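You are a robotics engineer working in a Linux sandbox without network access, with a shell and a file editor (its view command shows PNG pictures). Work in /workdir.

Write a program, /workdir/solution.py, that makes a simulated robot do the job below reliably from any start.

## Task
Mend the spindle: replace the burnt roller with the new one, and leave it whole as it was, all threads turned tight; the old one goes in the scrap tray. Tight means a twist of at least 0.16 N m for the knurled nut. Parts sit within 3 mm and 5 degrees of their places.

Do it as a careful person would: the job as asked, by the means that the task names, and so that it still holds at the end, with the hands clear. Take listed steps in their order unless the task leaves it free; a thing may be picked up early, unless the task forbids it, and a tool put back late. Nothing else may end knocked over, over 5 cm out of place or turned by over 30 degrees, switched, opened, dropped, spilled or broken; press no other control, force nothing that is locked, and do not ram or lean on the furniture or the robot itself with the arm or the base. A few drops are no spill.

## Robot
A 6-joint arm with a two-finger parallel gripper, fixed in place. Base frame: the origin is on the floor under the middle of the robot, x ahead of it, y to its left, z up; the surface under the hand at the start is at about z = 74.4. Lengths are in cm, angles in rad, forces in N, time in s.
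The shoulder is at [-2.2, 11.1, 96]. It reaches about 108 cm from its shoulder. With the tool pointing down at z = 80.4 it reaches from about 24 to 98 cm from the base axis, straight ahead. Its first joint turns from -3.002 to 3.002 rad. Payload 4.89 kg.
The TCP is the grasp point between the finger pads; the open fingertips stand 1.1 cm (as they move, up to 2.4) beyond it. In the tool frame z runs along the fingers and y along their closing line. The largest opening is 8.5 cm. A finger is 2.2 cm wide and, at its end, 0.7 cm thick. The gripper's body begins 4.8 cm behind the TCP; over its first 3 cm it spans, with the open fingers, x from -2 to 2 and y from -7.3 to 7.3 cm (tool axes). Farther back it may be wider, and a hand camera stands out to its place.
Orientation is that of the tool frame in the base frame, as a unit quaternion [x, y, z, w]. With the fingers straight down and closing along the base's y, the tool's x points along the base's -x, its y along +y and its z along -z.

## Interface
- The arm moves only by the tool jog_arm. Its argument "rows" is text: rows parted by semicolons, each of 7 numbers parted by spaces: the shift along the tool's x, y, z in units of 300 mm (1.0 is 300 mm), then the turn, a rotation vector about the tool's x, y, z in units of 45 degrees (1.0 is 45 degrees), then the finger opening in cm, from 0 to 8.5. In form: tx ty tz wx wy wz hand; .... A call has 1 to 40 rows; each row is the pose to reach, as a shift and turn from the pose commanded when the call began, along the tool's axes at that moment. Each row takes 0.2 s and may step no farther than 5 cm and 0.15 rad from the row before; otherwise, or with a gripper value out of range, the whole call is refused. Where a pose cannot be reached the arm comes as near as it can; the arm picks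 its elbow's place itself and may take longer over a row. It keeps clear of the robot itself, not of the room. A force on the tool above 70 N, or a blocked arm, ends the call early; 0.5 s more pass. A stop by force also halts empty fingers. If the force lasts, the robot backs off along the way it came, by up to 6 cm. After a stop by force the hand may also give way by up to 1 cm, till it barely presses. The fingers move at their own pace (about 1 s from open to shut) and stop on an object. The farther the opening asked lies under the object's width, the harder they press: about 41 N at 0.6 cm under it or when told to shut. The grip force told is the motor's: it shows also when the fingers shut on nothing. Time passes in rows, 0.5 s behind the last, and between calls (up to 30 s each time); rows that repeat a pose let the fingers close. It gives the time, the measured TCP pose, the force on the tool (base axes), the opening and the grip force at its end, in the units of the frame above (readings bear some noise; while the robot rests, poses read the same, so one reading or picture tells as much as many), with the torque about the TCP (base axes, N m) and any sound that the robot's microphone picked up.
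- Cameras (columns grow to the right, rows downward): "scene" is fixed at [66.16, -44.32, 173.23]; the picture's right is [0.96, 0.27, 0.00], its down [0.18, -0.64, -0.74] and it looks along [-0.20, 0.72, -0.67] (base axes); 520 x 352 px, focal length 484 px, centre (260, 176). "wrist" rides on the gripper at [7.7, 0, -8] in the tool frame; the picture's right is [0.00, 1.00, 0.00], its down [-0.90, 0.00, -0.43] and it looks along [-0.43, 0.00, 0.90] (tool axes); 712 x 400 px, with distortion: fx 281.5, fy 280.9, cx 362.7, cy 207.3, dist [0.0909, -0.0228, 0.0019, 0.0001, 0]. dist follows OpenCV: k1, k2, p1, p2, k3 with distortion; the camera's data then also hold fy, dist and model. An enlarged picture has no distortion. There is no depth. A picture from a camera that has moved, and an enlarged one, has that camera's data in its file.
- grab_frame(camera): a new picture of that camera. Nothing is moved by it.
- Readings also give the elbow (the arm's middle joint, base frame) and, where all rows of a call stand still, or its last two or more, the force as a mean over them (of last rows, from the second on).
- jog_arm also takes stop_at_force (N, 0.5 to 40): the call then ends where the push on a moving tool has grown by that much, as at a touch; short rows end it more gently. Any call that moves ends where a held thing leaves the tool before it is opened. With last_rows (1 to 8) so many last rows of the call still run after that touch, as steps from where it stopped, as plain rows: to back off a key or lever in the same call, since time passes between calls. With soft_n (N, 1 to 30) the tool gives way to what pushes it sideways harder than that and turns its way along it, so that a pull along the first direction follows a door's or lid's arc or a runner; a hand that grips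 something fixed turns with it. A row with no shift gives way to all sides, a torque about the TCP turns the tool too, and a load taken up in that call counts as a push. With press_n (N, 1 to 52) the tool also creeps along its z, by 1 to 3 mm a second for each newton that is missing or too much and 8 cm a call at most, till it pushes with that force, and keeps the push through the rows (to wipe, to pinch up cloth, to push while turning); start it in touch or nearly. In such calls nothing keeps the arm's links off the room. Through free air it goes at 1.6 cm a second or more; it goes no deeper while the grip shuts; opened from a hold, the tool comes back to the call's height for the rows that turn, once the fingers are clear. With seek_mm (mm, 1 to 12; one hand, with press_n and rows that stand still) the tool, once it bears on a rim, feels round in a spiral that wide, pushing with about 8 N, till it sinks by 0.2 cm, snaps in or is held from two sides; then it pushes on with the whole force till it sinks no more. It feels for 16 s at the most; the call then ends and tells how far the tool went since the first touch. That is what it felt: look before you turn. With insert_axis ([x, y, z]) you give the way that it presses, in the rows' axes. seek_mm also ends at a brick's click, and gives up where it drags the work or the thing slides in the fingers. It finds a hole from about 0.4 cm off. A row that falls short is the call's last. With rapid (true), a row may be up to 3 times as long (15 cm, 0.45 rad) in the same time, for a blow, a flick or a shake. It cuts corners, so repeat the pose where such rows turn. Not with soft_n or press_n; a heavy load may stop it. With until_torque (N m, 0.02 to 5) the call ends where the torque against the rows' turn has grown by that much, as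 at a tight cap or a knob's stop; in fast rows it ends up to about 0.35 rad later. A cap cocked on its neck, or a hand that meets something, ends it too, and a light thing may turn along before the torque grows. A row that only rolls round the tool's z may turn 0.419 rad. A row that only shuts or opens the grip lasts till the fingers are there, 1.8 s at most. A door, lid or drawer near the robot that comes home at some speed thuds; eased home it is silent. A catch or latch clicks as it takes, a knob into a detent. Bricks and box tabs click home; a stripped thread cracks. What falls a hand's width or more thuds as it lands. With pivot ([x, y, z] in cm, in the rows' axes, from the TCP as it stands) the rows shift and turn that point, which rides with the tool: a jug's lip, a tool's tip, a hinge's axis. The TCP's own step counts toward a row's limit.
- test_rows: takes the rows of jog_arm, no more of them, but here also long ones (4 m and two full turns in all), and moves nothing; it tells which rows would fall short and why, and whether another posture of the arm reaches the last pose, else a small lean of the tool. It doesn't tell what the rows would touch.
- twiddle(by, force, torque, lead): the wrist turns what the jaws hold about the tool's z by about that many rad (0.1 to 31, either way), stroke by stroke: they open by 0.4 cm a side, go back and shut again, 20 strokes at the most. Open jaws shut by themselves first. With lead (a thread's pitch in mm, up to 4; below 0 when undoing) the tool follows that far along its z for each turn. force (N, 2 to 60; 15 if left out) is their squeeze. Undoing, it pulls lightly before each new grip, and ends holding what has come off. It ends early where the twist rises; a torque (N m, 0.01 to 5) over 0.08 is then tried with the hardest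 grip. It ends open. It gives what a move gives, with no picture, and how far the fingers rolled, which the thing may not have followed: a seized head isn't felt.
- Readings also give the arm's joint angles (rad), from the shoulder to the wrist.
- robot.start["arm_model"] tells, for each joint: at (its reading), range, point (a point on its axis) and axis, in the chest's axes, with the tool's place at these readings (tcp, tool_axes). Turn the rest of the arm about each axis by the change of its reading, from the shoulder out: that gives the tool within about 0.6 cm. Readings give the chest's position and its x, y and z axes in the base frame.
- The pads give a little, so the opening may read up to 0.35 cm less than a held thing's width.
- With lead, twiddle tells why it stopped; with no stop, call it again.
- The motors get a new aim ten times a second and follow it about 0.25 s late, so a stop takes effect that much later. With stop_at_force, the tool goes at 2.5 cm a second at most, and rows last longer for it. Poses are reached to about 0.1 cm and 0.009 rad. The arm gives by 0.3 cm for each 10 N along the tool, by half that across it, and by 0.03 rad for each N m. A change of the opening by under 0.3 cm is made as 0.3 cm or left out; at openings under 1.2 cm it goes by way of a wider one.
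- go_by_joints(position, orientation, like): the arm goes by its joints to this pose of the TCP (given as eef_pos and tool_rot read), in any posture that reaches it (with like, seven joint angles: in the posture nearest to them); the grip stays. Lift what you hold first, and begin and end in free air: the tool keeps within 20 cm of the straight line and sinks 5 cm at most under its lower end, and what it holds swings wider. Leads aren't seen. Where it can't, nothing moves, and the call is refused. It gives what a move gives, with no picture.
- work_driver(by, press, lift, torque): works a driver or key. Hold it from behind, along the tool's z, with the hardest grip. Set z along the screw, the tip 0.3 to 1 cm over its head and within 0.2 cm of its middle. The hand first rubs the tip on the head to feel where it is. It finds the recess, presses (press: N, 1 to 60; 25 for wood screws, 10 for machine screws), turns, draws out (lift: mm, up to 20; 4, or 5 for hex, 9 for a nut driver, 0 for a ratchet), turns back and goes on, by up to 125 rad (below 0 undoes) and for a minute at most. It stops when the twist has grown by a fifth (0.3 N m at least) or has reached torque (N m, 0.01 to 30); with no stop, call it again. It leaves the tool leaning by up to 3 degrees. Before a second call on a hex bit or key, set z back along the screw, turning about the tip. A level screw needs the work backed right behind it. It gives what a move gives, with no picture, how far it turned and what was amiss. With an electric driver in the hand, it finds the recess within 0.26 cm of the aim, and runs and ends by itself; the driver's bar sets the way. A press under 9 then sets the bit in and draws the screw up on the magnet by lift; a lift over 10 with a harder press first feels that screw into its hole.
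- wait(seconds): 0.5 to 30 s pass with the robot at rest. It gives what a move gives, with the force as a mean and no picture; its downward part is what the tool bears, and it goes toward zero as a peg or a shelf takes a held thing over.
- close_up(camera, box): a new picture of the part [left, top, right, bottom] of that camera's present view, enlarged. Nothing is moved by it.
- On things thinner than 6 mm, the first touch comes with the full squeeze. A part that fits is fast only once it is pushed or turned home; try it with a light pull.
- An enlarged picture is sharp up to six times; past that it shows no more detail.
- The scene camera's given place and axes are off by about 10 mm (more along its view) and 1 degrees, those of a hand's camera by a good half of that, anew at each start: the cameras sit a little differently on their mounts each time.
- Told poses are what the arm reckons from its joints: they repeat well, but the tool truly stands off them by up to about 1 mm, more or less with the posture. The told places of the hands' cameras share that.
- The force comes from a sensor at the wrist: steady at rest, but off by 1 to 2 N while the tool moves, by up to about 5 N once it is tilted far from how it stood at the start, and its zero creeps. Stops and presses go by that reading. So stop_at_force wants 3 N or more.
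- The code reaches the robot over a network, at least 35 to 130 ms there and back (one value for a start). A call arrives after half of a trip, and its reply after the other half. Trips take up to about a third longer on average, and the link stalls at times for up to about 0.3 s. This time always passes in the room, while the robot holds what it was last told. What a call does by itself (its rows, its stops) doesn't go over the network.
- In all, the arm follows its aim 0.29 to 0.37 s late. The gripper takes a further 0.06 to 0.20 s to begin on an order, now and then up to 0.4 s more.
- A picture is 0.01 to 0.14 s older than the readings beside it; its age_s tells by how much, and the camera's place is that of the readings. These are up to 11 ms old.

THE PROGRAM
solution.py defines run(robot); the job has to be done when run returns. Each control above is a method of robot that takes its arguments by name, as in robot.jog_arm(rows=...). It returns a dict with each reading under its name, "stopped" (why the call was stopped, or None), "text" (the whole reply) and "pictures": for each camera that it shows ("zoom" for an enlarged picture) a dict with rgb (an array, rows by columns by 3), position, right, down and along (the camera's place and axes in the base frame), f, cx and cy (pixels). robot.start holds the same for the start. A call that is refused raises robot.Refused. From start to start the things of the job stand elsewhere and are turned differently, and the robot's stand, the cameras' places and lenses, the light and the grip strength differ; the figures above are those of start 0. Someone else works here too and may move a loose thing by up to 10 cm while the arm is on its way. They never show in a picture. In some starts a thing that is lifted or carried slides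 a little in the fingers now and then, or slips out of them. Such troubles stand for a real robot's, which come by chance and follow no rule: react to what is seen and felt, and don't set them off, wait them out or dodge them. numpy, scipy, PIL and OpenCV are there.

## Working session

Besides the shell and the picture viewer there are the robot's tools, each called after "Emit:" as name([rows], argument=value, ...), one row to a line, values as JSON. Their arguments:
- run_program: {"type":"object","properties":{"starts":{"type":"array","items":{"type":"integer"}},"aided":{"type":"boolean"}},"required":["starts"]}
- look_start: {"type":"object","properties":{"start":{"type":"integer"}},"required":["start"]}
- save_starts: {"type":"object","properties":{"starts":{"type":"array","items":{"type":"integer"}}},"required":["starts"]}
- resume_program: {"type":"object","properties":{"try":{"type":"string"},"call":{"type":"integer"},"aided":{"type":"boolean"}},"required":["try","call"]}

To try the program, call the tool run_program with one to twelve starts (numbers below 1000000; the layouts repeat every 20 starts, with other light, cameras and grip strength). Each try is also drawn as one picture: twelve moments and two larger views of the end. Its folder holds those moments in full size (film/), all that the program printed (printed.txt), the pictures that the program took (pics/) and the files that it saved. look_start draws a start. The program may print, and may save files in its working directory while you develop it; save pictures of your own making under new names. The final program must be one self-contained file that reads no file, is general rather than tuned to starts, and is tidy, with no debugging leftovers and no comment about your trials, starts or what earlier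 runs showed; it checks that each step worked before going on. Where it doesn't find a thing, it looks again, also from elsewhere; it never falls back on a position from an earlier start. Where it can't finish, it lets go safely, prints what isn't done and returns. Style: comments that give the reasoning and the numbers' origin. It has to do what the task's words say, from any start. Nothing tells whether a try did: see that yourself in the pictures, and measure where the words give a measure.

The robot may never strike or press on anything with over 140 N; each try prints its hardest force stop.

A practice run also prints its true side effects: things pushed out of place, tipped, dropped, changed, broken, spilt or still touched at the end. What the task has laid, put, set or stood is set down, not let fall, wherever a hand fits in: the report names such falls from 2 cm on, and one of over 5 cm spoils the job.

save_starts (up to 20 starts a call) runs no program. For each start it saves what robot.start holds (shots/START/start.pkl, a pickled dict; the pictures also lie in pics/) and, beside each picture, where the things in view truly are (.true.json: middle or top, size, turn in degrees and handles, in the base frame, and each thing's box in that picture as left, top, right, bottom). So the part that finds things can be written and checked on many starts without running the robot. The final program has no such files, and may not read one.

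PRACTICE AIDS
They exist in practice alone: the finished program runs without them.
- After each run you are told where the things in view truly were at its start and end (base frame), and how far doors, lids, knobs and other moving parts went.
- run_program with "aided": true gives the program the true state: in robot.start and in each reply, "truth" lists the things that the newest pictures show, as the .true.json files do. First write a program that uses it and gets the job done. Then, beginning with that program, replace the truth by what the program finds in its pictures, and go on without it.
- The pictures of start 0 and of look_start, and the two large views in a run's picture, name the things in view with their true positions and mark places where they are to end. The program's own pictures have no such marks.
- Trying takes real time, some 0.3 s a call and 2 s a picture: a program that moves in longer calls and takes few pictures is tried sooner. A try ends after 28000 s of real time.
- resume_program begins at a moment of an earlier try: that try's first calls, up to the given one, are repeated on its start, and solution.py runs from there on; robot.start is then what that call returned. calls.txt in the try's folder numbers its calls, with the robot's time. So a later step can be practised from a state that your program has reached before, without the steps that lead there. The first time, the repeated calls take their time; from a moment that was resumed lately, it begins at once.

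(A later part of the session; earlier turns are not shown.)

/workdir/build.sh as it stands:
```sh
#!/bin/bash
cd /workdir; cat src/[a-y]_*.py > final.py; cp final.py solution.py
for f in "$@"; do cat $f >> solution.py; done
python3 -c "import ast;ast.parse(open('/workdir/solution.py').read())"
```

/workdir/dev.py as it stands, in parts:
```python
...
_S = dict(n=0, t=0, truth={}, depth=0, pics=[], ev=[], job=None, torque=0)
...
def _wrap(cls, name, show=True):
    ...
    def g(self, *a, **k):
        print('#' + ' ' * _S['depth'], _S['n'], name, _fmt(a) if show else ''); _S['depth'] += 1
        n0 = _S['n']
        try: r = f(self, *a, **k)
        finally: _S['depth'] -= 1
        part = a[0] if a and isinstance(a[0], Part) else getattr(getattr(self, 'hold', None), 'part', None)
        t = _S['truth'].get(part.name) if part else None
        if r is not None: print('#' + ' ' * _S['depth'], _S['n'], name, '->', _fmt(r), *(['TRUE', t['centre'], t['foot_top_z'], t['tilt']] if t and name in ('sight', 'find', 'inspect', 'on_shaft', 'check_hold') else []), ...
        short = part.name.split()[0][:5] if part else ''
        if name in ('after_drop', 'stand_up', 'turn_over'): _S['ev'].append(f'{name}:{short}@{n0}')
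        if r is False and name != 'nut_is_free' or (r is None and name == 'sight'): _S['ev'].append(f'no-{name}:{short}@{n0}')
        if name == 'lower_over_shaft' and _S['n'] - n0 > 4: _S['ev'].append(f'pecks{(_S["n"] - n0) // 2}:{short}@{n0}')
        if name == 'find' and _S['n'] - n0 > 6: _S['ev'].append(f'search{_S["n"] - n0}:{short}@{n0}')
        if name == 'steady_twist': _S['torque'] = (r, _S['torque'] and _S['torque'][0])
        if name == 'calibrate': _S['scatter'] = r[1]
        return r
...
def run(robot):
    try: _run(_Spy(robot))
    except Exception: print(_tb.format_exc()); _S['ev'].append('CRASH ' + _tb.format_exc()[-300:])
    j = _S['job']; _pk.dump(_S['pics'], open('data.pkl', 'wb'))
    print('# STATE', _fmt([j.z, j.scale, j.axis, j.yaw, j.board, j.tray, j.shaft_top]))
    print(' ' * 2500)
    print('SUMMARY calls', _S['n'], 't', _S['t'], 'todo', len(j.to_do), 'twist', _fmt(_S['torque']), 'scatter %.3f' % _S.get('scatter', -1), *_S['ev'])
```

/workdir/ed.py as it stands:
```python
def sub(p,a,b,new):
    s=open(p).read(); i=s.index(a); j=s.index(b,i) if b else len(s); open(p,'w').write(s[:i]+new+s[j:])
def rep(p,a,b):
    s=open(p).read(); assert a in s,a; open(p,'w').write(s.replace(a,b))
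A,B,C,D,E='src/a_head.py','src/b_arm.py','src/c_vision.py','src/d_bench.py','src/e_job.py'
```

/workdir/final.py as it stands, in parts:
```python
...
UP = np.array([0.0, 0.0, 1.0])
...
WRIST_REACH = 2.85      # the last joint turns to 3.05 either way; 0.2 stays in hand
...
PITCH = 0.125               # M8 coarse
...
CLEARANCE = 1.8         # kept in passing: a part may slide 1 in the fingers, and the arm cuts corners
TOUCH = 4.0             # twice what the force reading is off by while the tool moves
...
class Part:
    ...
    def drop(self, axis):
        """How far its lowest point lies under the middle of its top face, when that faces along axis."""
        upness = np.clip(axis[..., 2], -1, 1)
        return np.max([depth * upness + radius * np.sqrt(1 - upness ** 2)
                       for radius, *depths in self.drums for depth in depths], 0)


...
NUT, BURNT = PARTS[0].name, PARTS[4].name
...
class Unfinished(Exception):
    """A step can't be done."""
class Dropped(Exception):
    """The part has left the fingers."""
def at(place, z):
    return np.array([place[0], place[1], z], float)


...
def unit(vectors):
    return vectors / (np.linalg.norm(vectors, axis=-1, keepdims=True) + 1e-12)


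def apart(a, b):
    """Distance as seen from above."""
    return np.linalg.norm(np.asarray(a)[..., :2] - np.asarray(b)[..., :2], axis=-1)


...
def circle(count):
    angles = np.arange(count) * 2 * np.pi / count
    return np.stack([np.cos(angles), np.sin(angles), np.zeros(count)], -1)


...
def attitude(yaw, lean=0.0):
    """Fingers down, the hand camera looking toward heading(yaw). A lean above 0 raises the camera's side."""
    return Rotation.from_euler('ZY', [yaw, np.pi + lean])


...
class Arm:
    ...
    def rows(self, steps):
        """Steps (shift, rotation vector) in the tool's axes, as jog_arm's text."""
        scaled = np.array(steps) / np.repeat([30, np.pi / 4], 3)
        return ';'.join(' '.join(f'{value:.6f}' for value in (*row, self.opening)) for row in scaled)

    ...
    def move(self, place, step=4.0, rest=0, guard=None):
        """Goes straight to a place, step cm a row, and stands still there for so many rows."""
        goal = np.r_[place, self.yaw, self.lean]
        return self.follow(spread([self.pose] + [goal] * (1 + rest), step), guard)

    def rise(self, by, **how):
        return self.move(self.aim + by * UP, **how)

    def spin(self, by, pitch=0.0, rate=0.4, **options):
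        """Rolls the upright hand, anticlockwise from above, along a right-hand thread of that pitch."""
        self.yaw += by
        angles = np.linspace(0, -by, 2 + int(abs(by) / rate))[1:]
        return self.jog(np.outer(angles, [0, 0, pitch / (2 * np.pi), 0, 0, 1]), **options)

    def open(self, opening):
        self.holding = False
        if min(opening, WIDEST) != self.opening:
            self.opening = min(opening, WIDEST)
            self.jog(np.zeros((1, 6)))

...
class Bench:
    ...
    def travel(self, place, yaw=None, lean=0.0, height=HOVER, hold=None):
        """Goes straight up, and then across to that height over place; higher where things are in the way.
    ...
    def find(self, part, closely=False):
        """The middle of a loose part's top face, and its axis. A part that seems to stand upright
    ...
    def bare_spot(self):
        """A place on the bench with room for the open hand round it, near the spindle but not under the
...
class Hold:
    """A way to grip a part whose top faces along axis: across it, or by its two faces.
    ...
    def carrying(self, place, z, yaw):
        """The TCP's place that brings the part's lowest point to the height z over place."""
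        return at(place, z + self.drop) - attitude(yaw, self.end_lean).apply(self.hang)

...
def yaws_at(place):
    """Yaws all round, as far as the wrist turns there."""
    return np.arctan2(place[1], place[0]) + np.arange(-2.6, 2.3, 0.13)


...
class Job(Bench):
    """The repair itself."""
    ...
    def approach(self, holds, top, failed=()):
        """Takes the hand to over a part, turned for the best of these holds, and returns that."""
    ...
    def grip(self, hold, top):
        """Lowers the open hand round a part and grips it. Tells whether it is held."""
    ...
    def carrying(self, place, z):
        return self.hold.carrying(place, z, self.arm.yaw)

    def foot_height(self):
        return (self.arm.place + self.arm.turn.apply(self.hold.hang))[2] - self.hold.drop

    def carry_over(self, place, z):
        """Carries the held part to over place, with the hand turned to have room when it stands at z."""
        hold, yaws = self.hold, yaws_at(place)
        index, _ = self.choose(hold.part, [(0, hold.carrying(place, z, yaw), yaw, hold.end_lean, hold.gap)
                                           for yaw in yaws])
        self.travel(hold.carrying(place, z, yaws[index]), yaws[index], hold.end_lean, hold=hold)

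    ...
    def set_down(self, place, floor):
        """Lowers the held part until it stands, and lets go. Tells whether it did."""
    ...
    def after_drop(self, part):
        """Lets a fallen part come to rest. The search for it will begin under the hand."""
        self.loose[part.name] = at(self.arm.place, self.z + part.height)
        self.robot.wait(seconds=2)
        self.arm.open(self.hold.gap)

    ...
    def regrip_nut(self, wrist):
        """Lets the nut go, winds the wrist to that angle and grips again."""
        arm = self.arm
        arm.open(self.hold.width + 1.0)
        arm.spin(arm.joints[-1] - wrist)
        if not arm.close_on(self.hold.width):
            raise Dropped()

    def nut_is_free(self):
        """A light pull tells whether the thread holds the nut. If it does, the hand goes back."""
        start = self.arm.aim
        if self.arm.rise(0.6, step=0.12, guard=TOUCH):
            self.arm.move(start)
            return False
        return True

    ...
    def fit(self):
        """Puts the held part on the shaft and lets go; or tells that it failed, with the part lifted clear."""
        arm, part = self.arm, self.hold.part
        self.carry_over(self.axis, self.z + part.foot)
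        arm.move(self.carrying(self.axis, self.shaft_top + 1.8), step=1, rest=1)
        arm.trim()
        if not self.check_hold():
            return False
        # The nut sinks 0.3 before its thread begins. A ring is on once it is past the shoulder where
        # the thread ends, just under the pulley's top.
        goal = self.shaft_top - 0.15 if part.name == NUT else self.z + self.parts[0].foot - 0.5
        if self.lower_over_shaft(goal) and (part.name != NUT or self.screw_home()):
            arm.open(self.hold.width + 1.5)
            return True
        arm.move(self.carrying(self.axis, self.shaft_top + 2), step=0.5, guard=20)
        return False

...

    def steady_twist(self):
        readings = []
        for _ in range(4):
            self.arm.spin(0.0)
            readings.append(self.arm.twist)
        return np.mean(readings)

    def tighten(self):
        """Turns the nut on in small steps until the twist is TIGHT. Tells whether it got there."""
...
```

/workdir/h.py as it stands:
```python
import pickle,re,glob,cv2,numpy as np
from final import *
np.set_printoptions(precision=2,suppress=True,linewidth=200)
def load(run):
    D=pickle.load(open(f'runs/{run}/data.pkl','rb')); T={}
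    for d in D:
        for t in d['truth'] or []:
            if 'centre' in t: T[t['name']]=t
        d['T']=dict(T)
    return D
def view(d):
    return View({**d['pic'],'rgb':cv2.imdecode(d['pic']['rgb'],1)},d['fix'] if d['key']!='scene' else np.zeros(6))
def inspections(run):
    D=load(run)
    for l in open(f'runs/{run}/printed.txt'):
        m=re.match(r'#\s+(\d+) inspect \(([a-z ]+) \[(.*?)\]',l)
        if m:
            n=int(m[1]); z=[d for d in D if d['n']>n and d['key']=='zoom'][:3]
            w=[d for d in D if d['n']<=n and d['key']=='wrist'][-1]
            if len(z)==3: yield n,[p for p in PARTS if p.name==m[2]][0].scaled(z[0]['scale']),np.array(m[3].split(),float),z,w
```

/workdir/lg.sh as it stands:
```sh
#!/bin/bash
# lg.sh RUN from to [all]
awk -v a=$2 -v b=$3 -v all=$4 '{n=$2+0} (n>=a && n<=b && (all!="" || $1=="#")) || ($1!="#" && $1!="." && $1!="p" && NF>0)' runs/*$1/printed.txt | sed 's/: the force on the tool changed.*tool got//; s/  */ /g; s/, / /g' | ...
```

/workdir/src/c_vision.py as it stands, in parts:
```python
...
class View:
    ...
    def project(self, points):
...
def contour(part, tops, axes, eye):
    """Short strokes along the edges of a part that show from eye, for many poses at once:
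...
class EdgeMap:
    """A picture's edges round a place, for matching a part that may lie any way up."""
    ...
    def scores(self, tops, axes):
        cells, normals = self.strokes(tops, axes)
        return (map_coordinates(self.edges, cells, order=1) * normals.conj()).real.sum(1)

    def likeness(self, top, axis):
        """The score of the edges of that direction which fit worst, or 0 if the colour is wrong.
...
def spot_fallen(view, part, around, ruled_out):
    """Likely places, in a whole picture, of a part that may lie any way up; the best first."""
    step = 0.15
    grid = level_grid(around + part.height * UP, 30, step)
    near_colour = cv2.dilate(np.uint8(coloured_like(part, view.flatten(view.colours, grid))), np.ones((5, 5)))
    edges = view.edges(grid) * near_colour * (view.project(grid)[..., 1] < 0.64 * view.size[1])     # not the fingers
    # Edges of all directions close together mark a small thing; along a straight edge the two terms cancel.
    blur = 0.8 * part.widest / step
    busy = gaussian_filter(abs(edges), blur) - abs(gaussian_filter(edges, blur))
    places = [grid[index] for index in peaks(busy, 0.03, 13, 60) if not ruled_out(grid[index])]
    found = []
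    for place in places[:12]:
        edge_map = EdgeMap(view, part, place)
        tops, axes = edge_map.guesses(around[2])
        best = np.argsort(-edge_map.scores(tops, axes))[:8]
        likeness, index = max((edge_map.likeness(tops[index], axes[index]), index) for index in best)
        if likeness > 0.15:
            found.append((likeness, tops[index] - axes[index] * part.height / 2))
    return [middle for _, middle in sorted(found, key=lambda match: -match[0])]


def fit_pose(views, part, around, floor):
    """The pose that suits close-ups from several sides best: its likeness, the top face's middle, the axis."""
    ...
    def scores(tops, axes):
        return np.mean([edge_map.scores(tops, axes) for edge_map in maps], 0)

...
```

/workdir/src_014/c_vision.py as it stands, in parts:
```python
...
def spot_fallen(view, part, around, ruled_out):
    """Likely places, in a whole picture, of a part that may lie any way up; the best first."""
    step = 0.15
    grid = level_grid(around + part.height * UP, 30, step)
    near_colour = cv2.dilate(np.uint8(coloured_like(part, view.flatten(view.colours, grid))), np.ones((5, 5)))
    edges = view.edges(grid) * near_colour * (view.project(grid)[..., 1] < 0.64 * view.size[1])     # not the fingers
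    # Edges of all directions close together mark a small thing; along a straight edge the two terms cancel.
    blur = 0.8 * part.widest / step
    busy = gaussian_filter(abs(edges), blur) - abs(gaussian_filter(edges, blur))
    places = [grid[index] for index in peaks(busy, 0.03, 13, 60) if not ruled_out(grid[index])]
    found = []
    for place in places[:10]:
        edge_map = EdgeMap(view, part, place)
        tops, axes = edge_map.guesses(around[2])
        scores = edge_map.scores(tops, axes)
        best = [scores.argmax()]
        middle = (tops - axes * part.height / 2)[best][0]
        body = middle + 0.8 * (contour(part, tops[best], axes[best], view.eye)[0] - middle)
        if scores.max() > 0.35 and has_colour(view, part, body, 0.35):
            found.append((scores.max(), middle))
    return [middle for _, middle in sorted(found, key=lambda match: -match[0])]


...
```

```bash
cd /workdir && ./lg.sh 015_start127 396 424 all | cut -c1-200; grep STATE runs/015_start127/printed.txt; ./lg.sh 015_start127 590 612 all | cut -c1-200
```

```text
 . 396 658.8 [33.35 44.52 93.28] q6 -0.098 F [-0.1 0.4 0.3] T [-0.08 -0.02 -0.02] w 8.52 0.1
 p 397 wrist
# 397 take_stock ()
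# 397 take_stock -> {knurled nut[33.23 44.52 74.96] burnt roller[57.07 37.69 76.25]}
# 397 find -> ([33.23 44.52 74.96] [0. 0. 1.]) TRUE [33.3 44.5 74.1] [73.2 74.9] 0
# 397 approach 
# 397 choose 
# 399 choose -> (76 4.48)
 . 400 660.9 [33.26 44.48 93.28] q6 -0.044 F [-0.1 0.9 0.7] T [-0.12 0.0 -0.02] w 8.52 0.0
 . 401 662.4 [33.26 44.48 93.28] q6 -0.044 F [-0.2 0.9 0.7] T [-0.11 0.0 -0.01] w 4.64 0.1
# 401 approach -> Hold(0.80 0.00 0.00 3.12 True)
 . 402 664.8 [33.22 44.56 80.88] q6 -0.042 F [-1.0 0.2 0.6] T [-0.04 -0.12 0.0] w 4.64 0.1
# 402 sight (knurled nut [33.23 44.52 74.96] 1.50)
 p 403 zoom
# 403 sight -> [33.26 44.52 74.96] TRUE [33.3 44.5 74.1] [73.2 74.9] 0
# 403 grip (Hold(0.80 0.00 0.00 3.12 True) [33.26 44.52 74.96])
 . 404 667.1 [33.2 44.52 77.59] q6 -0.042 F [-0.4 0.6 0.8] T [-0.1 -0.08 -0.01] w 4.64 0.0
 . 405 668.8 [33.27 44.5 75.89] q6 -0.035 F [-0.3 0.7 0.8] T [-0.12 -0.06 0.01] w 4.64 0.1
 . 406 671.1 [33.27 44.49 75.91] q6 -0.04 F [-0.4 0.9 1.1] T [-0.12 -0.03 0.0] w 3.12 39.9
# 406 grip -> True hang [-0.02 0. 0.95]
# 406 sight (knurled nut [33.26 44.52 74.96] 0.80)
 p 407 zoom
# 407 sight -> [33.28 44.48 74.96] TRUE [33.3 44.5 74.1] [73.2 75.0] 1
# 407 fit ()
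# 407 choose 
# 409 choose -> (20 8.14)
 . 410 672.7 [33.25 44.44 80.71] q6 -0.04 F [-0.1 0.4 -0.6] T [-0.07 -0.01 0.0] w 3.12 40.0
 . 411 675.5 [47.3 54.97 90.88] q6 -0.133 F [-0.5 0.5 -0.4] T [-0.1 -0.1 -0.01] w 3.12 39.2
 . 412 676.6 [47.3 54.95 90.74] q6 -0.133 F [-0.6 0.5 -0.8] T [-0.09 -0.09 0.0] w 3.12 39.1
# 412 check_hold ()
 p 413 zoom
# 413 check_hold -> True TRUE [47.3 54.9 88.9] [88.1 89.8] 0 hang [-0.05 0.04 0.95]
# 413 lower_over_shaft (86.18)
 . 414 677.9 [47.33 54.9 90.3] q6 -0.134 F [-0.8 0.7 -0.4] T [-0.13 -0.13 0.0] w 3.12 40.0
 . 415 680.5 [47.3 54.9 88.83] q6 -0.133 F [-0.4 0.4 0.9] T [-0.08 -0.1 -0.02] w 3.12 40.3 stopped in row 10
 . 416 681.7 [47.45 54.91 89.11] q6 -0.134 F [-0.4 0.1 -0.7] T [-0.04 -0.06 0.0] w 3.12 39.3
 . 417 683.0 [47.4 54.97 88.87] q6 -0.134 F [-0.8 1.2 -0.1] T [-0.1 -0.1 0.0] w 3.12 40.4 stopped in row 4
 . 418 684.2 [47.39 54.95 89.18] q6 -0.134 F [-0.8 0.8 -0.8] T [-0.14 -0.09 -0.01] w 3.12 40.4
 . 419 685.6 [47.36 54.96 88.86] q6 -0.134 F [-0.2 0.5 -0.2] T [-0.08 -0.02 0.0] w 3.12 39.9 stopped in row 4
 . 420 686.7 [47.24 54.99 89.15] q6 -0.133 F [-0.5 0.3 -1.0] T [-0.06 -0.06 0.0] w 3.12 39.8
 . 421 688.1 [47.29 54.96 88.97] q6 -0.133 F [-0.4 0.2 0.5] T [-0.03 -0.02 0.0] w 3.08 39.2 stopped in row 4
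 . 422 689.2 [47.22 54.91 89.24] q6 -0.133 F [-0.2 0.9 -0.5] T [-0.16 -0.04 -0.01] w 3.08 38.9
 . 423 690.7 [47.24 54.88 88.92] q6 -0.133 F [-0.2 1.0 0.5] T [-0.19 -0.07 -0.02] w 3.0 37.1 stopped in row 4
 . 424 691.8 [47.27 54.91 89.25] q6 -0.134 F [-0.4 0.5 -0.8] T [-0.09 -0.05 -0.01] w 3.0 37.5
The spindle is mended its nut is tight and the burnt roller is in the scrap tray.
SUMMARY calls 714 t 1123.6 todo 0 twist (0.01 0.27) scatter 0.020 no-sight:new@265 search10:new@266 no-lower_over_shaft:knurl@413 pecks28:knurl@413 no-fit:knurl@407 search9:knurl@483 no-lower_over_sha
# STATE (73.26 0.94 [47.32 54.97 73.26] 0.86 ([68.43 60.51 73.26] 1.13) ([57.04 37.64 76.26] 1.15 6.91 7.24) 86.33)
 . 590 908.4 [28.41 48.95 77.48] q6 -0.023 F [-0.4 0.7 0.9] T [-0.12 -0.08 -0.02] w 4.64 0.1
 . 591 910.1 [28.39 48.97 75.83] q6 -0.023 F [-1.1 0.0 0.5] T [0.0 -0.16 -0.01] w 4.64 0.1
 . 592 912.4 [28.39 48.97 75.83] q6 -0.023 F [-0.4 0.1 0.7] T [0.0 -0.06 0.0] w 3.0 39.4
# 592 grip -> True hang [0.02 0. 0.93]
# 592 sight (knurled nut [28.36 48.97 74.9 ] 0.80)
 p 593 zoom
# 593 sight -> [28.38 48.97 74.9 ] TRUE [28.4 48.9 74.1] [73.2 74.9] 0
# 593 fit ()
# 593 choose 
# 595 choose -> (20 8.12)
 . 596 914.0 [28.36 48.92 80.64] q6 -0.023 F [-0.5 0.4 -0.4] T [-0.05 -0.09 -0.02] w 3.0 40.1
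 . 597 916.8 [47.31 54.94 90.84] q6 -0.129 F [-0.4 0.5 -0.3] T [-0.07 -0.06 -0.01] w 3.0 39.9
 . 598 917.9 [47.31 54.96 90.72] q6 -0.129 F [-0.5 0.7 -0.4] T [-0.12 -0.06 0.0] w 3.0 40.4
# 598 check_hold ()
 p 599 zoom
# 599 check_hold -> True TRUE [47.3 54.9 89.0] [88.1 89.8] 0 hang [-0. -0.01 0.93]
# 599 lower_over_shaft (86.18)
 . 600 919.2 [47.3 54.97 90.27] q6 -0.129 F [-0.1 0.3 -0.2] T [-0.06 -0.02 0.01] w 3.0 40.1
 . 601 921.8 [47.34 54.98 88.73] q6 -0.129 F [-0.3 0.3 1.0] T [-0.04 -0.06 -0.02] w 3.0 40.0 stopped in row 10
# 601 lower_over_shaft -> True
# 601 screw_home ()
 . 602 922.8 [47.34 54.98 88.73] q6 -0.129 F [-0.3 0.2 0.8] T [-0.03 -0.04 -0.02] w 3.0 40.0
 . 603 925.9 [47.32 54.96 88.66] q6 2.857 F [-0.3 0.0 3.4] T [-0.01 -0.02 0.04] w 3.0 40.1
# 603 nut_is_free ()
 . 604 927.4 [47.32 54.96 88.66] q6 2.854 F [-0.7 0.0 -0.6] T [-0.07 -0.07 -0.02] w 3.0 40.2 stopped in row 4
 . 605 928.4 [47.32 54.96 88.66] q6 2.854 F [-0.5 0.0 0.3] T [-0.04 -0.06 -0.02] w 3.0 39.8
# 605 nut_is_free -> False
 . 606 929.5 [47.33 54.98 88.58] q6 2.852 F [-0.3 0.1 0.9] T [-0.05 -0.03 -0.01] w 4.16 0.1
 . 607 933.3 [47.34 55.01 88.59] q6 -2.85 F [-0.2 0.2 0.7] T [-0.05 -0.04 -0.01] w 4.16 0.0
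 . 608 935.5 [47.34 55.0 88.6] q6 -2.854 F [-0.2 0.2 0.6] T [-0.04 -0.07 0.0] w 3.04 39.7
 . 609 939.4 [47.32 54.96 88.46] q6 2.847 F [-0.5 0.4 0.5] T [-0.07 -0.09 0.03] w 3.04 39.4
 . 610 940.7 [47.31 54.97 88.46] q6 2.845 F [-0.7 0.5 0.4] T [-0.08 -0.1 0.0] w 4.12 0.0
 . 611 944.4 [47.3 54.98 88.48] q6 -2.85 F [0.3 0.7 0.7] T [-0.1 0.02 -0.01] w 4.12 0.0
 . 612 946.6 [47.31 54.96 88.49] q6 -2.85 F [0.5 0.3 0.2] T [-0.06 0.04 0.03] w 3.08 39.5
The spindle is mended its nut is tight and the burnt roller is in the scrap tray.
SUMMARY calls 714 t 1123.6 todo 0 twist (0.01 0.27) scatter 0.020 no-sight:new@265 search10:new@266 no-lower_over_shaft:knurl@413 pecks28:knurl@413 no-fit:knurl@407 search9:knurl@483 no-lower_over_sha
```

```bash
cd /workdir && ./lg.sh 015_start127 256 278 | cut -c1-200 | grep -e '->'; ./lg.sh 015_start122 293 320 | cut -c1-200| grep -e '->'; ./lg.sh 015_start122 380 405 all | cut -c1-200
```

```text
# 256 set_down -> True
# 260 take_stock -> {burnt roller[57.03 37.62 76.25] knurled nut[33.29 44.45 74.96] brass spacer[25.37 51.17 74.77] new roller[43.25 44.21 75.9 ] toothed pulley[37.73 35.57 74.77] guide flange[43.97 2
# 260 find -> ([43.25 44.21 75.9 ] [0. 0. 1.]) TRUE [43.2 44.2 74.5] [73.2 75.9] 0
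# 262 choose -> (71 1.37)
# 264 approach -> Hold(0.41 0.44 0.44 4.70 True)
# 270 take_stock -> {brass spacer[25.37 51.15 74.77] new roller[43.49 35.91 75.9 ] knurled nut[33.29 44.55 74.96] burnt roller[57.03 37.6 76.25] toothed pulley[37.73 35.67 74.77] guide flange[43.97 28
# 276 inspect -> ([43.55 35.85 75.89] [0. 0. 1.]) TRUE [43.5 35.8 74.5] [73.2 75.9] 0
# 276 find -> ([43.55 35.85 75.89] [0. 0. 1.]) TRUE [43.5 35.8 74.5] [73.2 75.9] 0
# 278 choose -> (139 1.65)
# 293 bare_spot -> [35.57 41.39 74.67]
# 296 take_stock -> {new roller[61.02 32.39 77.38] knurled nut[43.62 43.67 76.41] toothed pulley[52.38 38.15 76.22] burnt roller[71.02 49.46 77.73]}
# 302 inspect -> ([60.96 32.37 77.4 ] [0. 0. 1.]) TRUE [60.9 32.3 76.0] [74.6 77.3] 0
# 302 find -> ([60.96 32.37 77.4 ] [0. 0. 1.]) TRUE [60.9 32.3 76.0] [74.6 77.3] 0
# 304 choose -> (99 3.76)
# 306 approach -> Hold(1.01 0.44 0.44 4.84 True)
# 312 take_stock -> {new roller[53.4 32.35 77.38] knurled nut[43.68 43.63 76.41] toothed pulley[52.32 38.11 76.22] burnt roller[71.08 49.54 77.73]}
# 318 inspect -> ([53.38 32.37 77.44] [0. 0. 1.]) TRUE [53.4 32.4 76.0] [74.6 77.3] 0
# 318 find -> ([53.38 32.37 77.44] [0. 0. 1.]) TRUE [53.4 32.4 76.0] [74.6 77.3] 0
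# 320 choose -> (99 1.55)
 p 380 wrist
# 380 take_stock ()
# 380 take_stock -> {knurled nut[43.7 43.69 76.41] toothed pulley[52.46 38.17 76.22] brass spacer[35.3 48.97 76.22]}
# 380 find -> ([35.3 48.97 76.22] [0. 0. 1.]) TRUE [35.2 48.9 75.4] [74.6 76.2] 0
# 380 approach 
# 380 choose 
# 382 choose -> (80 4.33)
 . 383 598.0 [35.3 48.97 94.68] q6 -0.15 F [0.0 -0.3 -0.5] T [0.07 -0.04 0.01] w 8.51 0.1
 . 384 599.7 [35.3 48.97 94.68] q6 -0.15 F [-0.3 -0.3 -0.1] T [0.05 -0.07 0.02] w 3.61 0.0
# 384 approach -> Hold(0.95 0.00 0.00 2.13 True)
 . 385 602.0 [35.3 49.0 82.31] q6 -0.15 F [-0.6 -0.1 -0.3] T [0.02 -0.14 0.03] w 3.61 0.1
# 385 sight (brass spacer [35.3 48.97 76.22] 1.50)
 p 386 zoom
# 386 sight -> [35.24 48.88 76.22] TRUE [35.2 48.9 75.4] [74.6 76.2] 0
# 386 grip (Hold(0.95 0.00 0.00 2.13 True) [35.24 48.88 76.22])
 . 387 604.3 [35.3 48.93 78.85] q6 -0.15 F [-0.7 -0.7 0.2] T [0.12 -0.16 0.02] w 3.61 0.0
 . 388 605.8 [35.25 48.88 77.35] q6 -0.154 F [-1.1 0.2 -0.3] T [-0.02 -0.21 0.01] w 3.61 0.1
 . 389 607.8 [35.24 48.88 77.34] q6 -0.154 F [-1.2 0.2 0.1] T [-0.04 -0.22 0.0] w 2.13 38.9
# 389 grip -> True hang [ 0.01 -0. 1.12]
# 389 sight (brass spacer [35.24 48.88 76.22] 0.80)
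 p 390 zoom
# 390 sight -> [35.21 48.88 76.22] TRUE [35.2 48.9 75.4] [74.6 76.2] 0
# 390 fit ()
# 390 choose 
# 392 choose -> (21 5.19)
 . 393 609.3 [35.23 48.87 82.15] q6 -0.154 F [-0.2 -0.5 -0.6] T [0.1 -0.07 0.03] w 2.13 38.5
 . 394 612.2 [53.15 57.96 92.74] q6 -0.246 F [0.2 -0.4 -0.6] T [0.06 -0.04 0.01] w 2.13 39.2
 . 395 613.3 [53.17 57.95 92.64] q6 -0.246 F [-0.2 -0.2 -0.8] T [0.03 -0.09 0.02] w 2.13 39.2
# 395 check_hold ()
 p 396 zoom
# 396 check_hold -> True TRUE [53.2 57.9 90.7] [89.9 91.5] 0 hang [0.06 0.01 1.12]
# 396 lower_over_shaft (86.36)
 . 397 614.5 [53.17 58.06 92.07] q6 -0.246 F [-0.3 -0.3 0.2] T [0.05 -0.09 0.01] w 2.13 39.1
 . 398 618.5 [53.19 58.0 89.29] q6 -0.248 F [-0.2 -0.9 0.1] T [0.13 -0.06 0.01] w 2.13 39.1 stopped in row 16
 . 399 619.7 [53.31 58.03 89.57] q6 -0.25 F [-0.2 -0.7 -1.0] T [0.1 -0.08 0.01] w 2.13 38.9
 . 400 621.0 [53.27 58.01 89.38] q6 -0.248 F [-0.9 -0.8 -0.6] T [0.12 -0.12 0.01] w 2.13 39.3 stopped in row 3
 . 401 622.1 [53.28 58.1 89.69] q6 -0.248 F [-0.6 -0.2 -0.1] T [0.04 -0.1 0.01] w 2.13 39.4
 . 402 623.6 [53.22 58.05 89.36] q6 -0.248 F [-1.2 -0.3 -0.5] T [0.01 -0.17 0.03] w 2.13 39.3 stopped in row 4
 . 403 624.6 [53.13 58.04 89.66] q6 -0.246 F [-0.5 -0.5 -1.0] T [0.07 -0.13 0.01] w 2.13 39.2
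 . 404 626.5 [53.16 58.01 88.95] q6 -0.248 F [-0.6 -0.6 -0.3] T [0.01 -0.1 0.01] w 2.13 39.0 stopped in row 6
# 404 lower_over_shaft -> True
 . 405 627.8 [53.17 58.01 88.95] q6 -0.248 F [-0.6 0.0 0.3] T [0.02 -0.14 0.0] w 3.61 0.0
# 405 fit -> True
# 405 on_shaft (brass spacer)
# 405 feel ([53.15 57.99 74.67] 90.60 84.92)
The spindle is mended its nut is tight and the burnt roller is in the scrap tray.
SUMMARY calls 570 t 898.8 todo 0 twist (0.01 0.29) scatter 0.016 search9:new@293 no-sight:new@307 search10:new@308 pecks4:brass@396 BREAK (-0.01 -0.00 0.01 -0.17 -0.22 -0.28 -0.28 -0.28 -0.25 -0.24 -0
```

```bash
cd /workdir && python3 - <<'E'
from ed import *
sub(C,"        best = np.argsort(-edge_map.scores(tops, axes))[:8]","    return [middle for _, middle",'''        scores = edge_map.scores(tops, axes)
        merit, index = max((scores[index] * edge_map.likeness(tops[index], axes[index]), index)
                           for index in np.argsort(-scores)[:8])
        if merit > 0.05:    # a lenient test: fit_pose has the last word
            found.append((merit, tops[index] - axes[index] * part.height / 2))
''')
sub(E,"        # The nut sinks 0.3 before","    def steady_twist",'''        if not self.lower_over_shaft(self.thread_takes if part.name == NUT else self.past_shoulder):
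            arm.move(self.carrying(self.axis, self.shaft_top + CLEARANCE), step=0.5, guard=20)
            return False
        if part.name == NUT:
            self.screw_home()
        arm.open(self.hold.width + 1.5)
        return True

    def lower_over_shaft(self, is_on):
        """Lowers the part as far as it goes, until is_on says so. The bores have under 0.1 of play:
        where it catches, it is lifted off and tried a little to the side, since dragging would tilt it."""
        arm, seat = self.arm, self.z + self.hold.part.foot
        middle, lowest = self.axis, None
        offsets = np.r_[[0 * UP], 0.08 * circle(6), 0.16 * circle(9), 0.26 * circle(12)]
        count = 0
        while count < len(offsets):
            place = middle + offsets[count]
            arm.move(self.carrying(place, min(self.foot_height() + 0.3, self.shaft_top + 1.3)), step=0.3)
            if arm.move(self.carrying(place, seat - 0.5), step=0.2, guard=TOUCH) and is_on():
                return True
            if lowest is None or self.foot_height() < lowest - 0.5:     # past the shaft's end: search on from here
                middle, lowest, count = place, self.foot_height(), 0
            count += 1
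        return False

    def past_shoulder(self):
        """Whether a ring is past the step where the thread ends, which lies just under the nut."""
        return self.foot_height() < self.z + self.parts[0].foot - 0.5

    def thread_takes(self):
        """Turns the nut under a light push, and tells whether the thread then holds it."""
        arm = self.arm
        arm.rise(-0.1)      # about 3 N
        arm.spin(arm.joints[-1] - WRIST_REACH, PITCH, until_torque=0.12)
        if self.nut_is_free():
            arm.spin(arm.joints[-1] + WRIST_REACH)
            return False
        return True

    def screw_home(self):
        """Runs the nut down its thread and tightens it."""
        for _ in range(18):
            self.regrip_nut(-WRIST_REACH)
            # Slowly over the last turns, as a stop comes 0.3 s late.
            rate = 0.4 if self.foot_height() > self.z + self.hold.part.foot + 0.35 else 0.15
            if self.arm.spin(-2 * WRIST_REACH, PITCH, rate, until_torque=0.12) and self.tighten():
                return
        self.arm.open(self.hold.width + 1.0)
        raise Unfinished("the nut doesn't get tight")

''')
E
sed -i 's/ screw_home / screw_home thread_takes /' dev.py; sed -i "s/print(' ' \* 2500)/print(' ' * 1500)/" dev.py
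./lg.sh 015_start122 405 414 | cut -c1-200 | grep -e '->'; for s in 122 127 128; do awk '/# .* tighten \(/{f=1} f{print} /tighten ->/{f=0}' runs/015_start$s/printed.txt | grep '^   \.' | sed 's/.*q6 \([-0-9.]*\).*T \[.*, \([-0-9.]*\)\] w \([0-9.]*\).*/\1:\2/' | tr '\n' ' '; echo; done
```

```text
# 405 fit -> True
# 411 feel -> 85.33
# 411 on_shaft -> 85.33 TRUE [53.2 58.0 84.5] [83.7 85.3] 0
2.724:0.01 -1.002:0.02 -1.0:0.01 -1.0:0.01 -1.0:0.01 -1.0:0.01 -1.0:0.0 -1.0:0.01 -0.981:0.24 -0.949:0.23 -0.922:0.27 -0.922:0.23 -0.922:0.26 -0.922:0.19 -0.92:0.26 -0.89:0.29 -0.89:0.28 -0.89:0.24 -0.89:0.28 -0.888:0.24 -0.862:0.3 -0.862:0.3 -0.862:0.29 -0.862:0.29 -0.862:0.3 
-0.103:-0.03 -0.997:-0.01 -0.997:-0.01 -0.997:-0.01 -0.997:0.0 -0.997:0.0 -0.997:-0.01 -1.002:0.16 -0.977:0.17 -0.948:0.17 -0.92:0.21 -0.888:0.26 -0.888:0.24 -0.888:0.24 -0.888:0.22 -0.888:0.23 -0.859:0.25 -0.859:0.24 -0.859:0.24 -0.859:0.23 -0.859:0.2 -0.831:0.28 -0.831:0.28 -0.831:0.26 -0.831:0.25 -0.829:0.28 
2.681:0.0 -1.0:0.0 -0.998:-0.01 -0.998:0.0 -0.998:-0.01 -0.998:-0.01 -0.998:-0.01 -0.998:-0.03 -0.977:0.17 -0.946:0.18 -0.916:0.2 -0.888:0.22 -0.857:0.23 -0.829:0.25 -0.829:0.22 -0.829:0.21 -0.827:0.18 -0.827:0.16 -0.801:0.24 -0.771:0.27 -0.771:0.28 -0.77:0.2 -0.77:0.19 -0.77:0.16 -0.742:0.29 -0.74:0.24 -0.74:0.28 -0.74:0.23 -0.738:0.21 -0.709:0.3 -0.707:0.25 -0.707:0.22 -0.705:0.24 -0.705:0.21 -0.679:0.3 -0.677:0.24 -0.677:0.25 -0.677:0.24 -0.675:0.2 -0.651:0.32 -0.651:0.32 -0.651:0.31 -0.651:0.31 -0.649:0.3 
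```

```bash
cd /workdir && cat > dev_lay.py <<'E'

# ---- development: lay each part on its side before it is to be fitted, to practise righting
_p0 = Job.put_on
def _p1(self, p):
    rng = np.random.default_rng(int(self.axis[0] * 1000) + len(p.name))
    try:
        spot = self.bare_spot()
        for _ in range(3):
            top, axis = self.find(p)
            hold = self.approach([Hold(p, UP, yaw, -0.75 if p.disc else -0.44) for yaw in yaws_at(top)], top)
            self.arm.move(hold.place(top) + 5 * UP, step=2, rest=1)
            if self.grip(hold, top): break
        hold.end_lean = 1.2 if p.disc else 1.1
        hold.drop = p.drop(attitude(0, hold.end_lean).apply(hold.axis))
        self.travel(spot, self.yaw + rng.uniform(-2, 2))
        self.carry_over(spot, self.z); self.set_down(spot, self.z)
        self.arm.rise(6); self.robot.grab_frame(camera='scene'); self.robot.grab_frame(camera='wrist')
        t = _S['truth'][p.name]; _S['ev'].append(f"[{p.name[:5]} {t['tilt']},{apart(t['centre'], self.axis):.0f}cm@{_S['n']}]")
    except Dropped: self.after_drop(p)
    _p0(self, p)
Job.put_on = _p1
E
cat > dev_drop.py <<'E'

# ---- development: let parts fall on purpose while they are carried, to practise the recovery
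_c0 = Job.carry_over; _done = set()
def _c1(self, place, z):
    p = self.hold.part; rng = np.random.default_rng(int(self.axis[0] * 1000) + _S['n'])
    if p.name not in _done and rng.random() < 0.45:
        _done.add(p.name)
        far = place if apart(place, self.axis) > 3 else at(self.arm.place, self.z)
        spot = self.axis + unit(at(far, self.z) - self.axis) * rng.uniform(1, 11)
        self.travel(self.carrying(spot, 0), self.arm.yaw, self.arm.lean + rng.uniform(0, 0.3), hold=self.hold)
        self.arm.open(7); self.robot.wait(seconds=3); self.robot.grab_frame(camera='scene')
        t = _S['truth'][p.name]; _S['ev'].append(f"[{p.name[:5]} {t['tilt']},{apart(t['centre'], self.axis):.0f}cm,z{t['centre'][2] - self.z:.1f}@{_S['n']}]")
        raise Dropped()
    _c0(self, place, z)
Job.carry_over = _c1
E
sed -i "s/_S\['n'\] - n0 > 6/_S['n'] - n0 > 12/" dev.py
./build.sh dev.py dev_lay.py
```

```text
(no output)
```

Emit:
run_program(starts=[129,130], aided=true)

```text
start 129: the program ran to its end; ended at 1111 s after 730 calls; force stops 0; side effects: none; picture: runs/016_start129/film.png
truly, at the start (base frame, cm): new roller middle [39.7, 40.9, 76.1], turned 93.0 degrees; guide flange middle [55.3, 37.2, 82.8], turned -48.0 degrees; toothed pulley middle [55.3, 37.2, 85.8], turned -48.0 degrees; knurled nut middle [55.3, 37.2, 87.4], turned -48.0 degrees; burnt roller middle [55.3, 37.2, 80.8], turned -48.0 degrees; scrap tray top [62.0, 18.5, 75.2], turned -47.0 degrees; scrap tray middle [62.0, 18.5, 76.4], turned -47.0 degrees
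truly, at the end (base frame, cm): new roller middle [55.2, 37.2, 80.8], turned 135.0 degrees; guide flange middle [55.3, 37.2, 82.8], turned 64.0 degrees; brass spacer middle [55.3, 37.2, 84.3], turned -169.0 degrees; toothed pulley middle [55.3, 37.2, 85.8], turned 163.0 degrees; knurled nut middle [35.1, 32.7, 76.4], turned 20.0 degrees; burnt roller middle [62.0, 18.5, 76.5], turned -50.0 degrees; scrap tray top [62.0, 18.5, 75.2], turned -47.0 degrees
ock ()
#    723 take_stock -> {}
   . 724 1100.7 [48.48, 75.3, 100.9] q6 0.131 F [0.1, 0.5, 0.2] T [-0.05, 0.0, 0.0] w 8.47 0.0
   p 725 wrist
#    725 take_stock ()
#    725 take_stock -> {}
   . 726 1105.0 [20.31, 72.83, 100.91] q6 0.417 F [0.6, 0.4, 0.3] T [-0.04, 0.08, -0.01] w 8.47 0.0
   p 727 wrist
#    727 take_stock ()
#    727 take_stock -> {}
   . 728 1108.9 [2.55, 55.49, 100.93] q6 0.611 F [0.1, 0.3, 0.1] T [0.01, 0.0, -0.01] w 8.47 0.0
   p 729 wrist
#    729 take_stock ()
#    729 take_stock -> {}
Stopped, as the knurled nut can't be found. Not done: tighten the nut; leave the burnt roller in the scrap tray.
   . 730 1111.1 [2.54, 55.46, 107.9] q6 0.62 F [0.1, -0.3, 0.6] T [0.03, 0.0, -0.04] w 8.47 0.1
# STATE (74.88 0.93 [55.28 37.17 74.88] 0.77 ([75.03 42.6  74.88] 0.58) ([62.01 18.49 77.88] 0.76 6.99 7.79) 87.83)
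                                                                                                                                                                                                                                                                                                                                                                                                                                                                                                                                                                                                                                                                                                                                                                                                                                                                                                                                                                                                                                                                                                                                                                                                                                                                                                                                                                                                                                                                                                                                                            
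SUMMARY calls 730 t 1111.1 todo 2 twist 0 scatter 0.026 [new r 90,24cm@263] [guide 142,24cm@361] [brass 90,26cm@470] [tooth 90,24cm@564] [knurl 90,21cm@656]

start 130: the program ran to its end; ended at 1261 s after 748 calls; force stops 0; side effects: none; picture: runs/016_start130/film.png
truly, at the start (base frame, cm): new roller middle [50.0, 61.7, 75.0], turned 74.0 degrees; guide flange middle [62.6, 40.2, 81.8], turned -55.0 degrees; brass spacer middle [62.6, 40.2, 83.3], turned -55.0 degrees; toothed pulley middle [62.6, 40.2, 84.8], turned -55.0 degrees; knurled nut middle [62.6, 40.2, 86.4], turned -55.0 degrees; burnt roller middle [62.6, 40.2, 79.7], turned -55.0 degrees; scrap tray top [59.9, 21.2, 74.1], turned -56.0 degrees
truly, at the end (base frame, cm): 
 -> [60.05 21.12 76.77]
#  744 find (burnt roller)
   . 745 1257.6 [60.24, 21.0, 93.77] q6 -0.445 F [-1.0, -1.2, 0.8] T [0.17, -0.12, 0.0] w 1.41 0.1
   . 746 1259.4 [60.23, 21.01, 93.79] q6 -0.447 F [-1.0, -1.4, 1.2] T [0.21, -0.12, 0.01] w 8.51 0.2
   p 747 wrist
#   747 take_stock ()
#   747 take_stock -> {burnt roller[60.02 21.19 76.74]}
#  747 find -> ([60.02 21.19 76.74] [0. 0. 1.]) TRUE [60.0, 21.2, 75.4] [74.1, 76.7] 0
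The spindle is mended, its nut is tight, and the burnt roller is in the scrap tray.
   . 748 1261.4 [60.26, 21.0, 106.78] q6 -0.438 F [-0.9, -1.0, 0.6] T [0.15, -0.11, -0.02] w 8.51 0.1
# STATE (73.77 0.94 [62.65 40.16 73.77] 0.57 ([76.92 37.87 73.77] 0.49) ([60.05 21.12 76.77] 0.60 6.27 8.29) 86.81)
                                                                                                                                                                                                                                                                                                                                                                                                                                                                                                                                                                                                                                                                                                                                                                                                                                                                                                                                                                                                                                                                                                                                                                                                                                                                                                                                                                                                                                                                                                                                                            
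SUMMARY calls 748 t 1261.4 todo 0 twist (0.26 0.00) scatter 0.021 after_drop:new@259 after_drop:guide@315 after_drop:guide@338 search19:guide@348 after_drop:guide@380 [brass 90,24cm@452] after_drop:brass@507 [tooth 90,28cm@579] after_drop:knurl@664 pecks3:knurl@686
```

```bash
cd /workdir && sed -i "s/print(' ' \* 1500)/print(' ' * 2500)/" dev.py; grep -h -e 'fit_pose' -e 'approach ->' runs/016_start129/printed.txt | sed 's/  */ /g' | tail -22; ./lg.sh 016_start129 656 705 | cut -c1-160 | grep -v -e 'take_stock ()' | head -20; echo; grep -h -B2 'after_drop (' runs/016_start130/printed.txt | sed 's/  */ /g; s/, / /g' | cut -c1-170
```

```text
# 372 fit_pose (0.97 [35.68 24.63 74.94] [-0.01 0. -1. ])
# 392 approach -> Hold(1.51 -0.75 1.25 5.01 True)
# 418 fit_pose (0.66 [29.61 39.95 76.41] [-0.01 0. 1. ])
# 422 approach -> Hold(0.80 0.00 0.00 2.60 True)
# 454 approach -> Hold(0.72 -0.44 -0.44 2.04 True)
# 480 fit_pose (0.66 [29.14 37.87 75.85] [ 0.15 -0.99 -0. ])
# 484 approach -> Hold(1.73 0.00 1.10 2.04 True)
# 512 fit_pose (0.86 [44.76 15.16 76.37] [-0.01 -0.04 1. ])
# 516 approach -> Hold(0.72 0.00 0.00 2.04 True)
# 548 approach -> Hold(0.73 -0.44 -0.44 3.56 True)
# 575 fit_pose (0.69 [43.97 16.68 76.64] [-0.57 0.82 0.01])
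# 579 approach -> Hold(2.17 0.00 1.10 3.56 True)
# 605 fit_pose (0.80 [35.19 31.91 76.41] [-0. 0. 1.])
# 609 approach -> Hold(0.74 0.00 0.00 3.56 True)
# 640 approach -> Hold(0.78 -0.44 -0.44 3.08 True)
# 667 fit_pose (0.19 [34.84 33.46 76.41] [-0.35 0.94 0.01])
# 673 fit_pose (0.00 [62.01 18.5 77.53] [-0.63 -0.66 0.41])
# 681 fit_pose (0.02 [55.8 31.73 76.17] [-0.68 0.73 0.04])
# 687 fit_pose (0.03 [49.93 38.36 76.53] [0.73 0.67 0.14])
# 693 fit_pose (-0.00 [55.9 31.84 76.03] [0.74 0.66 0.14])
# 711 fit_pose (-0.01 [55.77 31.6 76.28] [-0.68 0.73 0.11])
# 721 fit_pose (0.15 [61.57 18.16 79.17] [0.3 0.3 0.9])
solution.py:489: RuntimeWarning: invalid value encountered in divide
 return min((fits * shares).sum(1) / (abs(normals) * shares).sum(1)) * has_colour(self.view part body 0.35)
# 656 put_on (knurled nut)
# 656 pick (knurled nut)
# 656 find (knurled nut)
# 661 take_stock -> {}
# 661 inspect (knurled nut [34.54 32.51 76.09])
# 667 fit_pose (0.19 [34.84 33.46 76.41] [-0.35 0.94 0.01])
# 667 inspect (knurled nut [62.5 17.6 76.59])
# 673 fit_pose (0.00 [62.01 18.5 77.53] [-0.63 -0.66 0.41])
# 675 take_stock -> {burnt roller[61.94 18.4 77.83]}
# 675 inspect (knurled nut [58.75 31.89 76.56])
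# 681 fit_pose (0.02 [55.8 31.73 76.17] [-0.68 0.73 0.04])
# 681 inspect (knurled nut [47.83 39.54 76.59])
# 687 fit_pose (0.03 [49.93 38.36 76.53] [0.73 0.67 0.14])
# 687 inspect (knurled nut [55.9 30.72 76.42])
# 693 fit_pose (-0.00 [55.9 31.84 76.03] [0.74 0.66 0.14])
# 695 take_stock -> {burnt roller[62.03 18.44 77.83]}
# 697 take_stock -> {}
# 699 take_stock -> {}

# 258 grip -> True hang [-0.24 -0. 0.21]
 . 259 442.2 [49.87 61.62 89.74] q6 0.148 F [-0.1 -0.7 1.2] T [0.05 0.08 0.05] w 3.87 0.1 stopped in row 5: the held thing left the tool; the commanded pose is now the me
# 259 after_drop (new roller)
--
 . 314 538.4 [40.26 30.82 77.62] q6 0.695 F [-3.0 -1.4 0.8] T [-0.13 -0.19 -0.58] w 2.6 38.7
 . 315 541.5 [40.23 30.8 75.67] q6 0.695 F [-2.2 -2.0 0.9] T [-0.07 -0.13 -0.51] w 1.8 0.1 stopped in row 14: the held thing left the tool; the commanded pose is now the 
# 315 after_drop (guide flange)
--
 . 337 580.2 [38.02 33.77 93.75] q6 -0.086 F [-0.6 -1.0 1.0] T [0.06 0.06 0.09] w 5.04 39.4
 . 338 582.8 [45.54 31.73 93.79] q6 -0.173 F [-0.6 -0.6 1.4] T [0.1 -0.07 0.0] w 4.31 0.0 heard: thud stopped in row 10: the held thing left the tool; the commanded pose 
# 338 after_drop (guide flange)
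--
# 379 choose -> (20 3.88)
 . 380 650.0 [51.91 76.01 81.58] q6 0.295 F [-1.0 -0.2 1.2] T [0.04 -0.13 -0.01] w 1.76 0.1 stopped in row 2: the held thing left the tool; the commanded pose is now the 
# 380 after_drop (guide flange)
--
 . 506 856.2 [36.44 48.94 81.25] q6 0.243 F [-1.0 -0.2 0.3] T [0.02 -0.12 -0.01] w 1.91 40.1
 . 507 858.0 [46.02 45.71 81.25] q6 0.075 F [-1.0 -0.2 1.1] T [0.02 -0.13 0.01] w 1.23 0.0 stopped in row 6: the held thing left the tool; the commanded pose is now the m
# 507 after_drop (brass spacer)
--
 . 663 1097.1 [42.02 40.0 82.1] q6 -0.565 F [-1.1 -0.9 0.2] T [0.14 -0.13 0.01] w 3.12 38.6
 . 664 1098.6 [42.34 40.64 82.14] q6 -0.476 F [-1.0 -1.0 0.5] T [0.19 -0.16 0.04] w 2.31 0.0 stopped in row 4: the held thing left the tool; the commanded pose is now the
# 664 after_drop (knurled nut)
```

```bash
cd /workdir && cat > show.py <<'E'
from h import *
import sys
run=sys.argv[1]; rows=[]
for n,part,place,z,w in inspections(run):
    if str(n) not in sys.argv[2:]: continue
    g=view(load(run)[0]).grey; views=[view(d) for d in z]
    for v in views: v.grey=g
    s,top,axis=fit_pose(views,part,place,z[0]['z']); print(n,s,top,axis,top-axis*part.height/2,z[-1]['T'][part.name])
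    a=[];b=[]
    for v in views:
        im=v.picture['rgb'][...,::-1].copy()
        for p in v.project(contour(part,top[None],axis[None],v.eye)[0][0]): cv2.circle(im,tuple(int(round(x)) for x in p),1,(0,0,255),-1)
        a.append(cv2.resize(im,(440,440))); e=EdgeMap(v,part,place); print(e.likeness(top,axis),e.scores(top[None],axis[None]))
        b.append(cv2.resize(cv2.cvtColor(np.uint8(abs(e.edges)*255),cv2.COLOR_GRAY2BGR),(220,220),interpolation=0))
    rows.append(np.hstack(a+[np.vstack(b[1:])]))
cv2.imwrite('v/a.png',np.vstack(rows))
E
python3 show.py 016_start129 661
```

```text
661 0.19169057619734953 [34.83 33.47 76.42] [-0.35  0.94  0.02] [35.12 32.69 76.4 ] {'name': 'knurled nut', 'centre': [35.1, 32.7, 76.4], 'size': [3.1, 3.1, 1.7], 'yaw': 20.0, 'tilt': 90, 'foot_top_z': [74.2, 78.6]}
0.18906894086858345 [0.54]
0.0005599271255723276 [0.21]
0.3854428605978928 [0.41]
```

View /workdir/v/a.png

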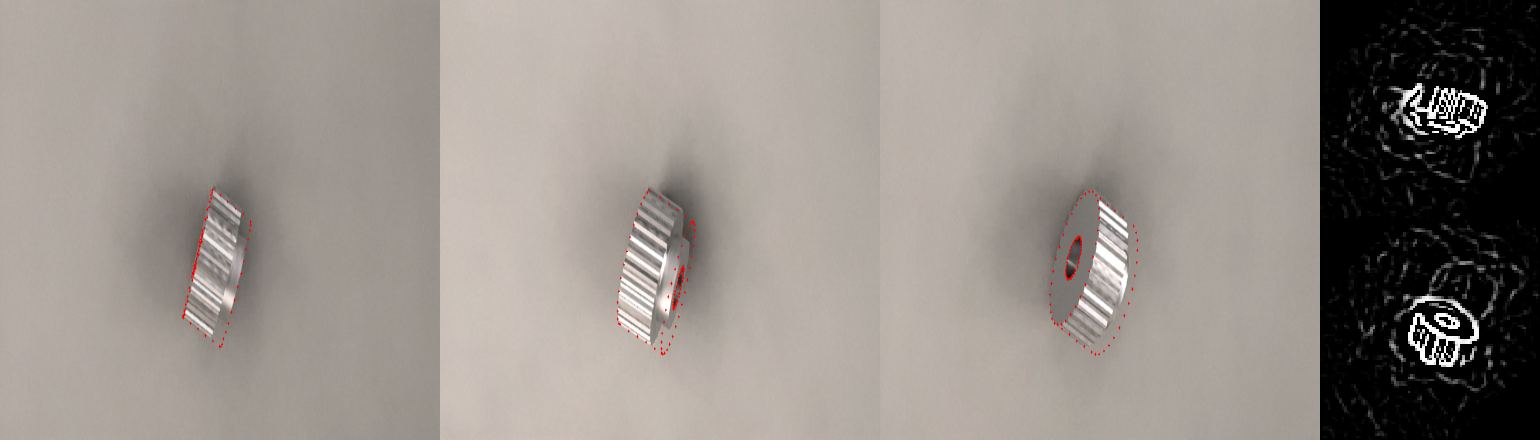

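```bash
cd /workdir && grep -h 'inspect (' runs/016_start129/printed.txt | sed 's/  */ /g' | head -9 | tr '\n' ' '; python3 show.py 016_start129 474 569 | cut -c1-100
```

```text
# 268 inspect (new roller [34.81 25.46 77.46]) # 300 inspect (new roller [34.77 23.51 77.48]) # 366 inspect (guide flange [35.69 24.66 75.63]) # 412 inspect (guide flange [29.56 39.95 76.37]) # 474 inspect (brass spacer [29.18 38.59 76.06]) # 506 inspect (brass spacer [44.73 15.14 76.37]) # 569 inspect (toothed pulley [44.43 16.09 76.66]) # 599 inspect (toothed pulley [35.16 31.89 76.37]) # 661 inspect (knurled nut [34.54 32.51 76.09]) 474 0.6595910150503497 [29.14 37.87 75.85] [ 0.15 -0.99 -0.  ] [29.03 38.6  75.85] {'name': 'brass s
0.6932011485292453 [0.75]
0.6386992831173252 [0.76]
0.6468726135044784 [0.77]
569 0.691993138132401 [43.98 16.67 76.66] [-0.56  0.83  0.02] [44.4  16.06 76.65] {'name': 'toothed 
0.7437193011482776 [0.92]
0.6241928212215055 [0.73]
0.7080672920274196 [0.76]
```

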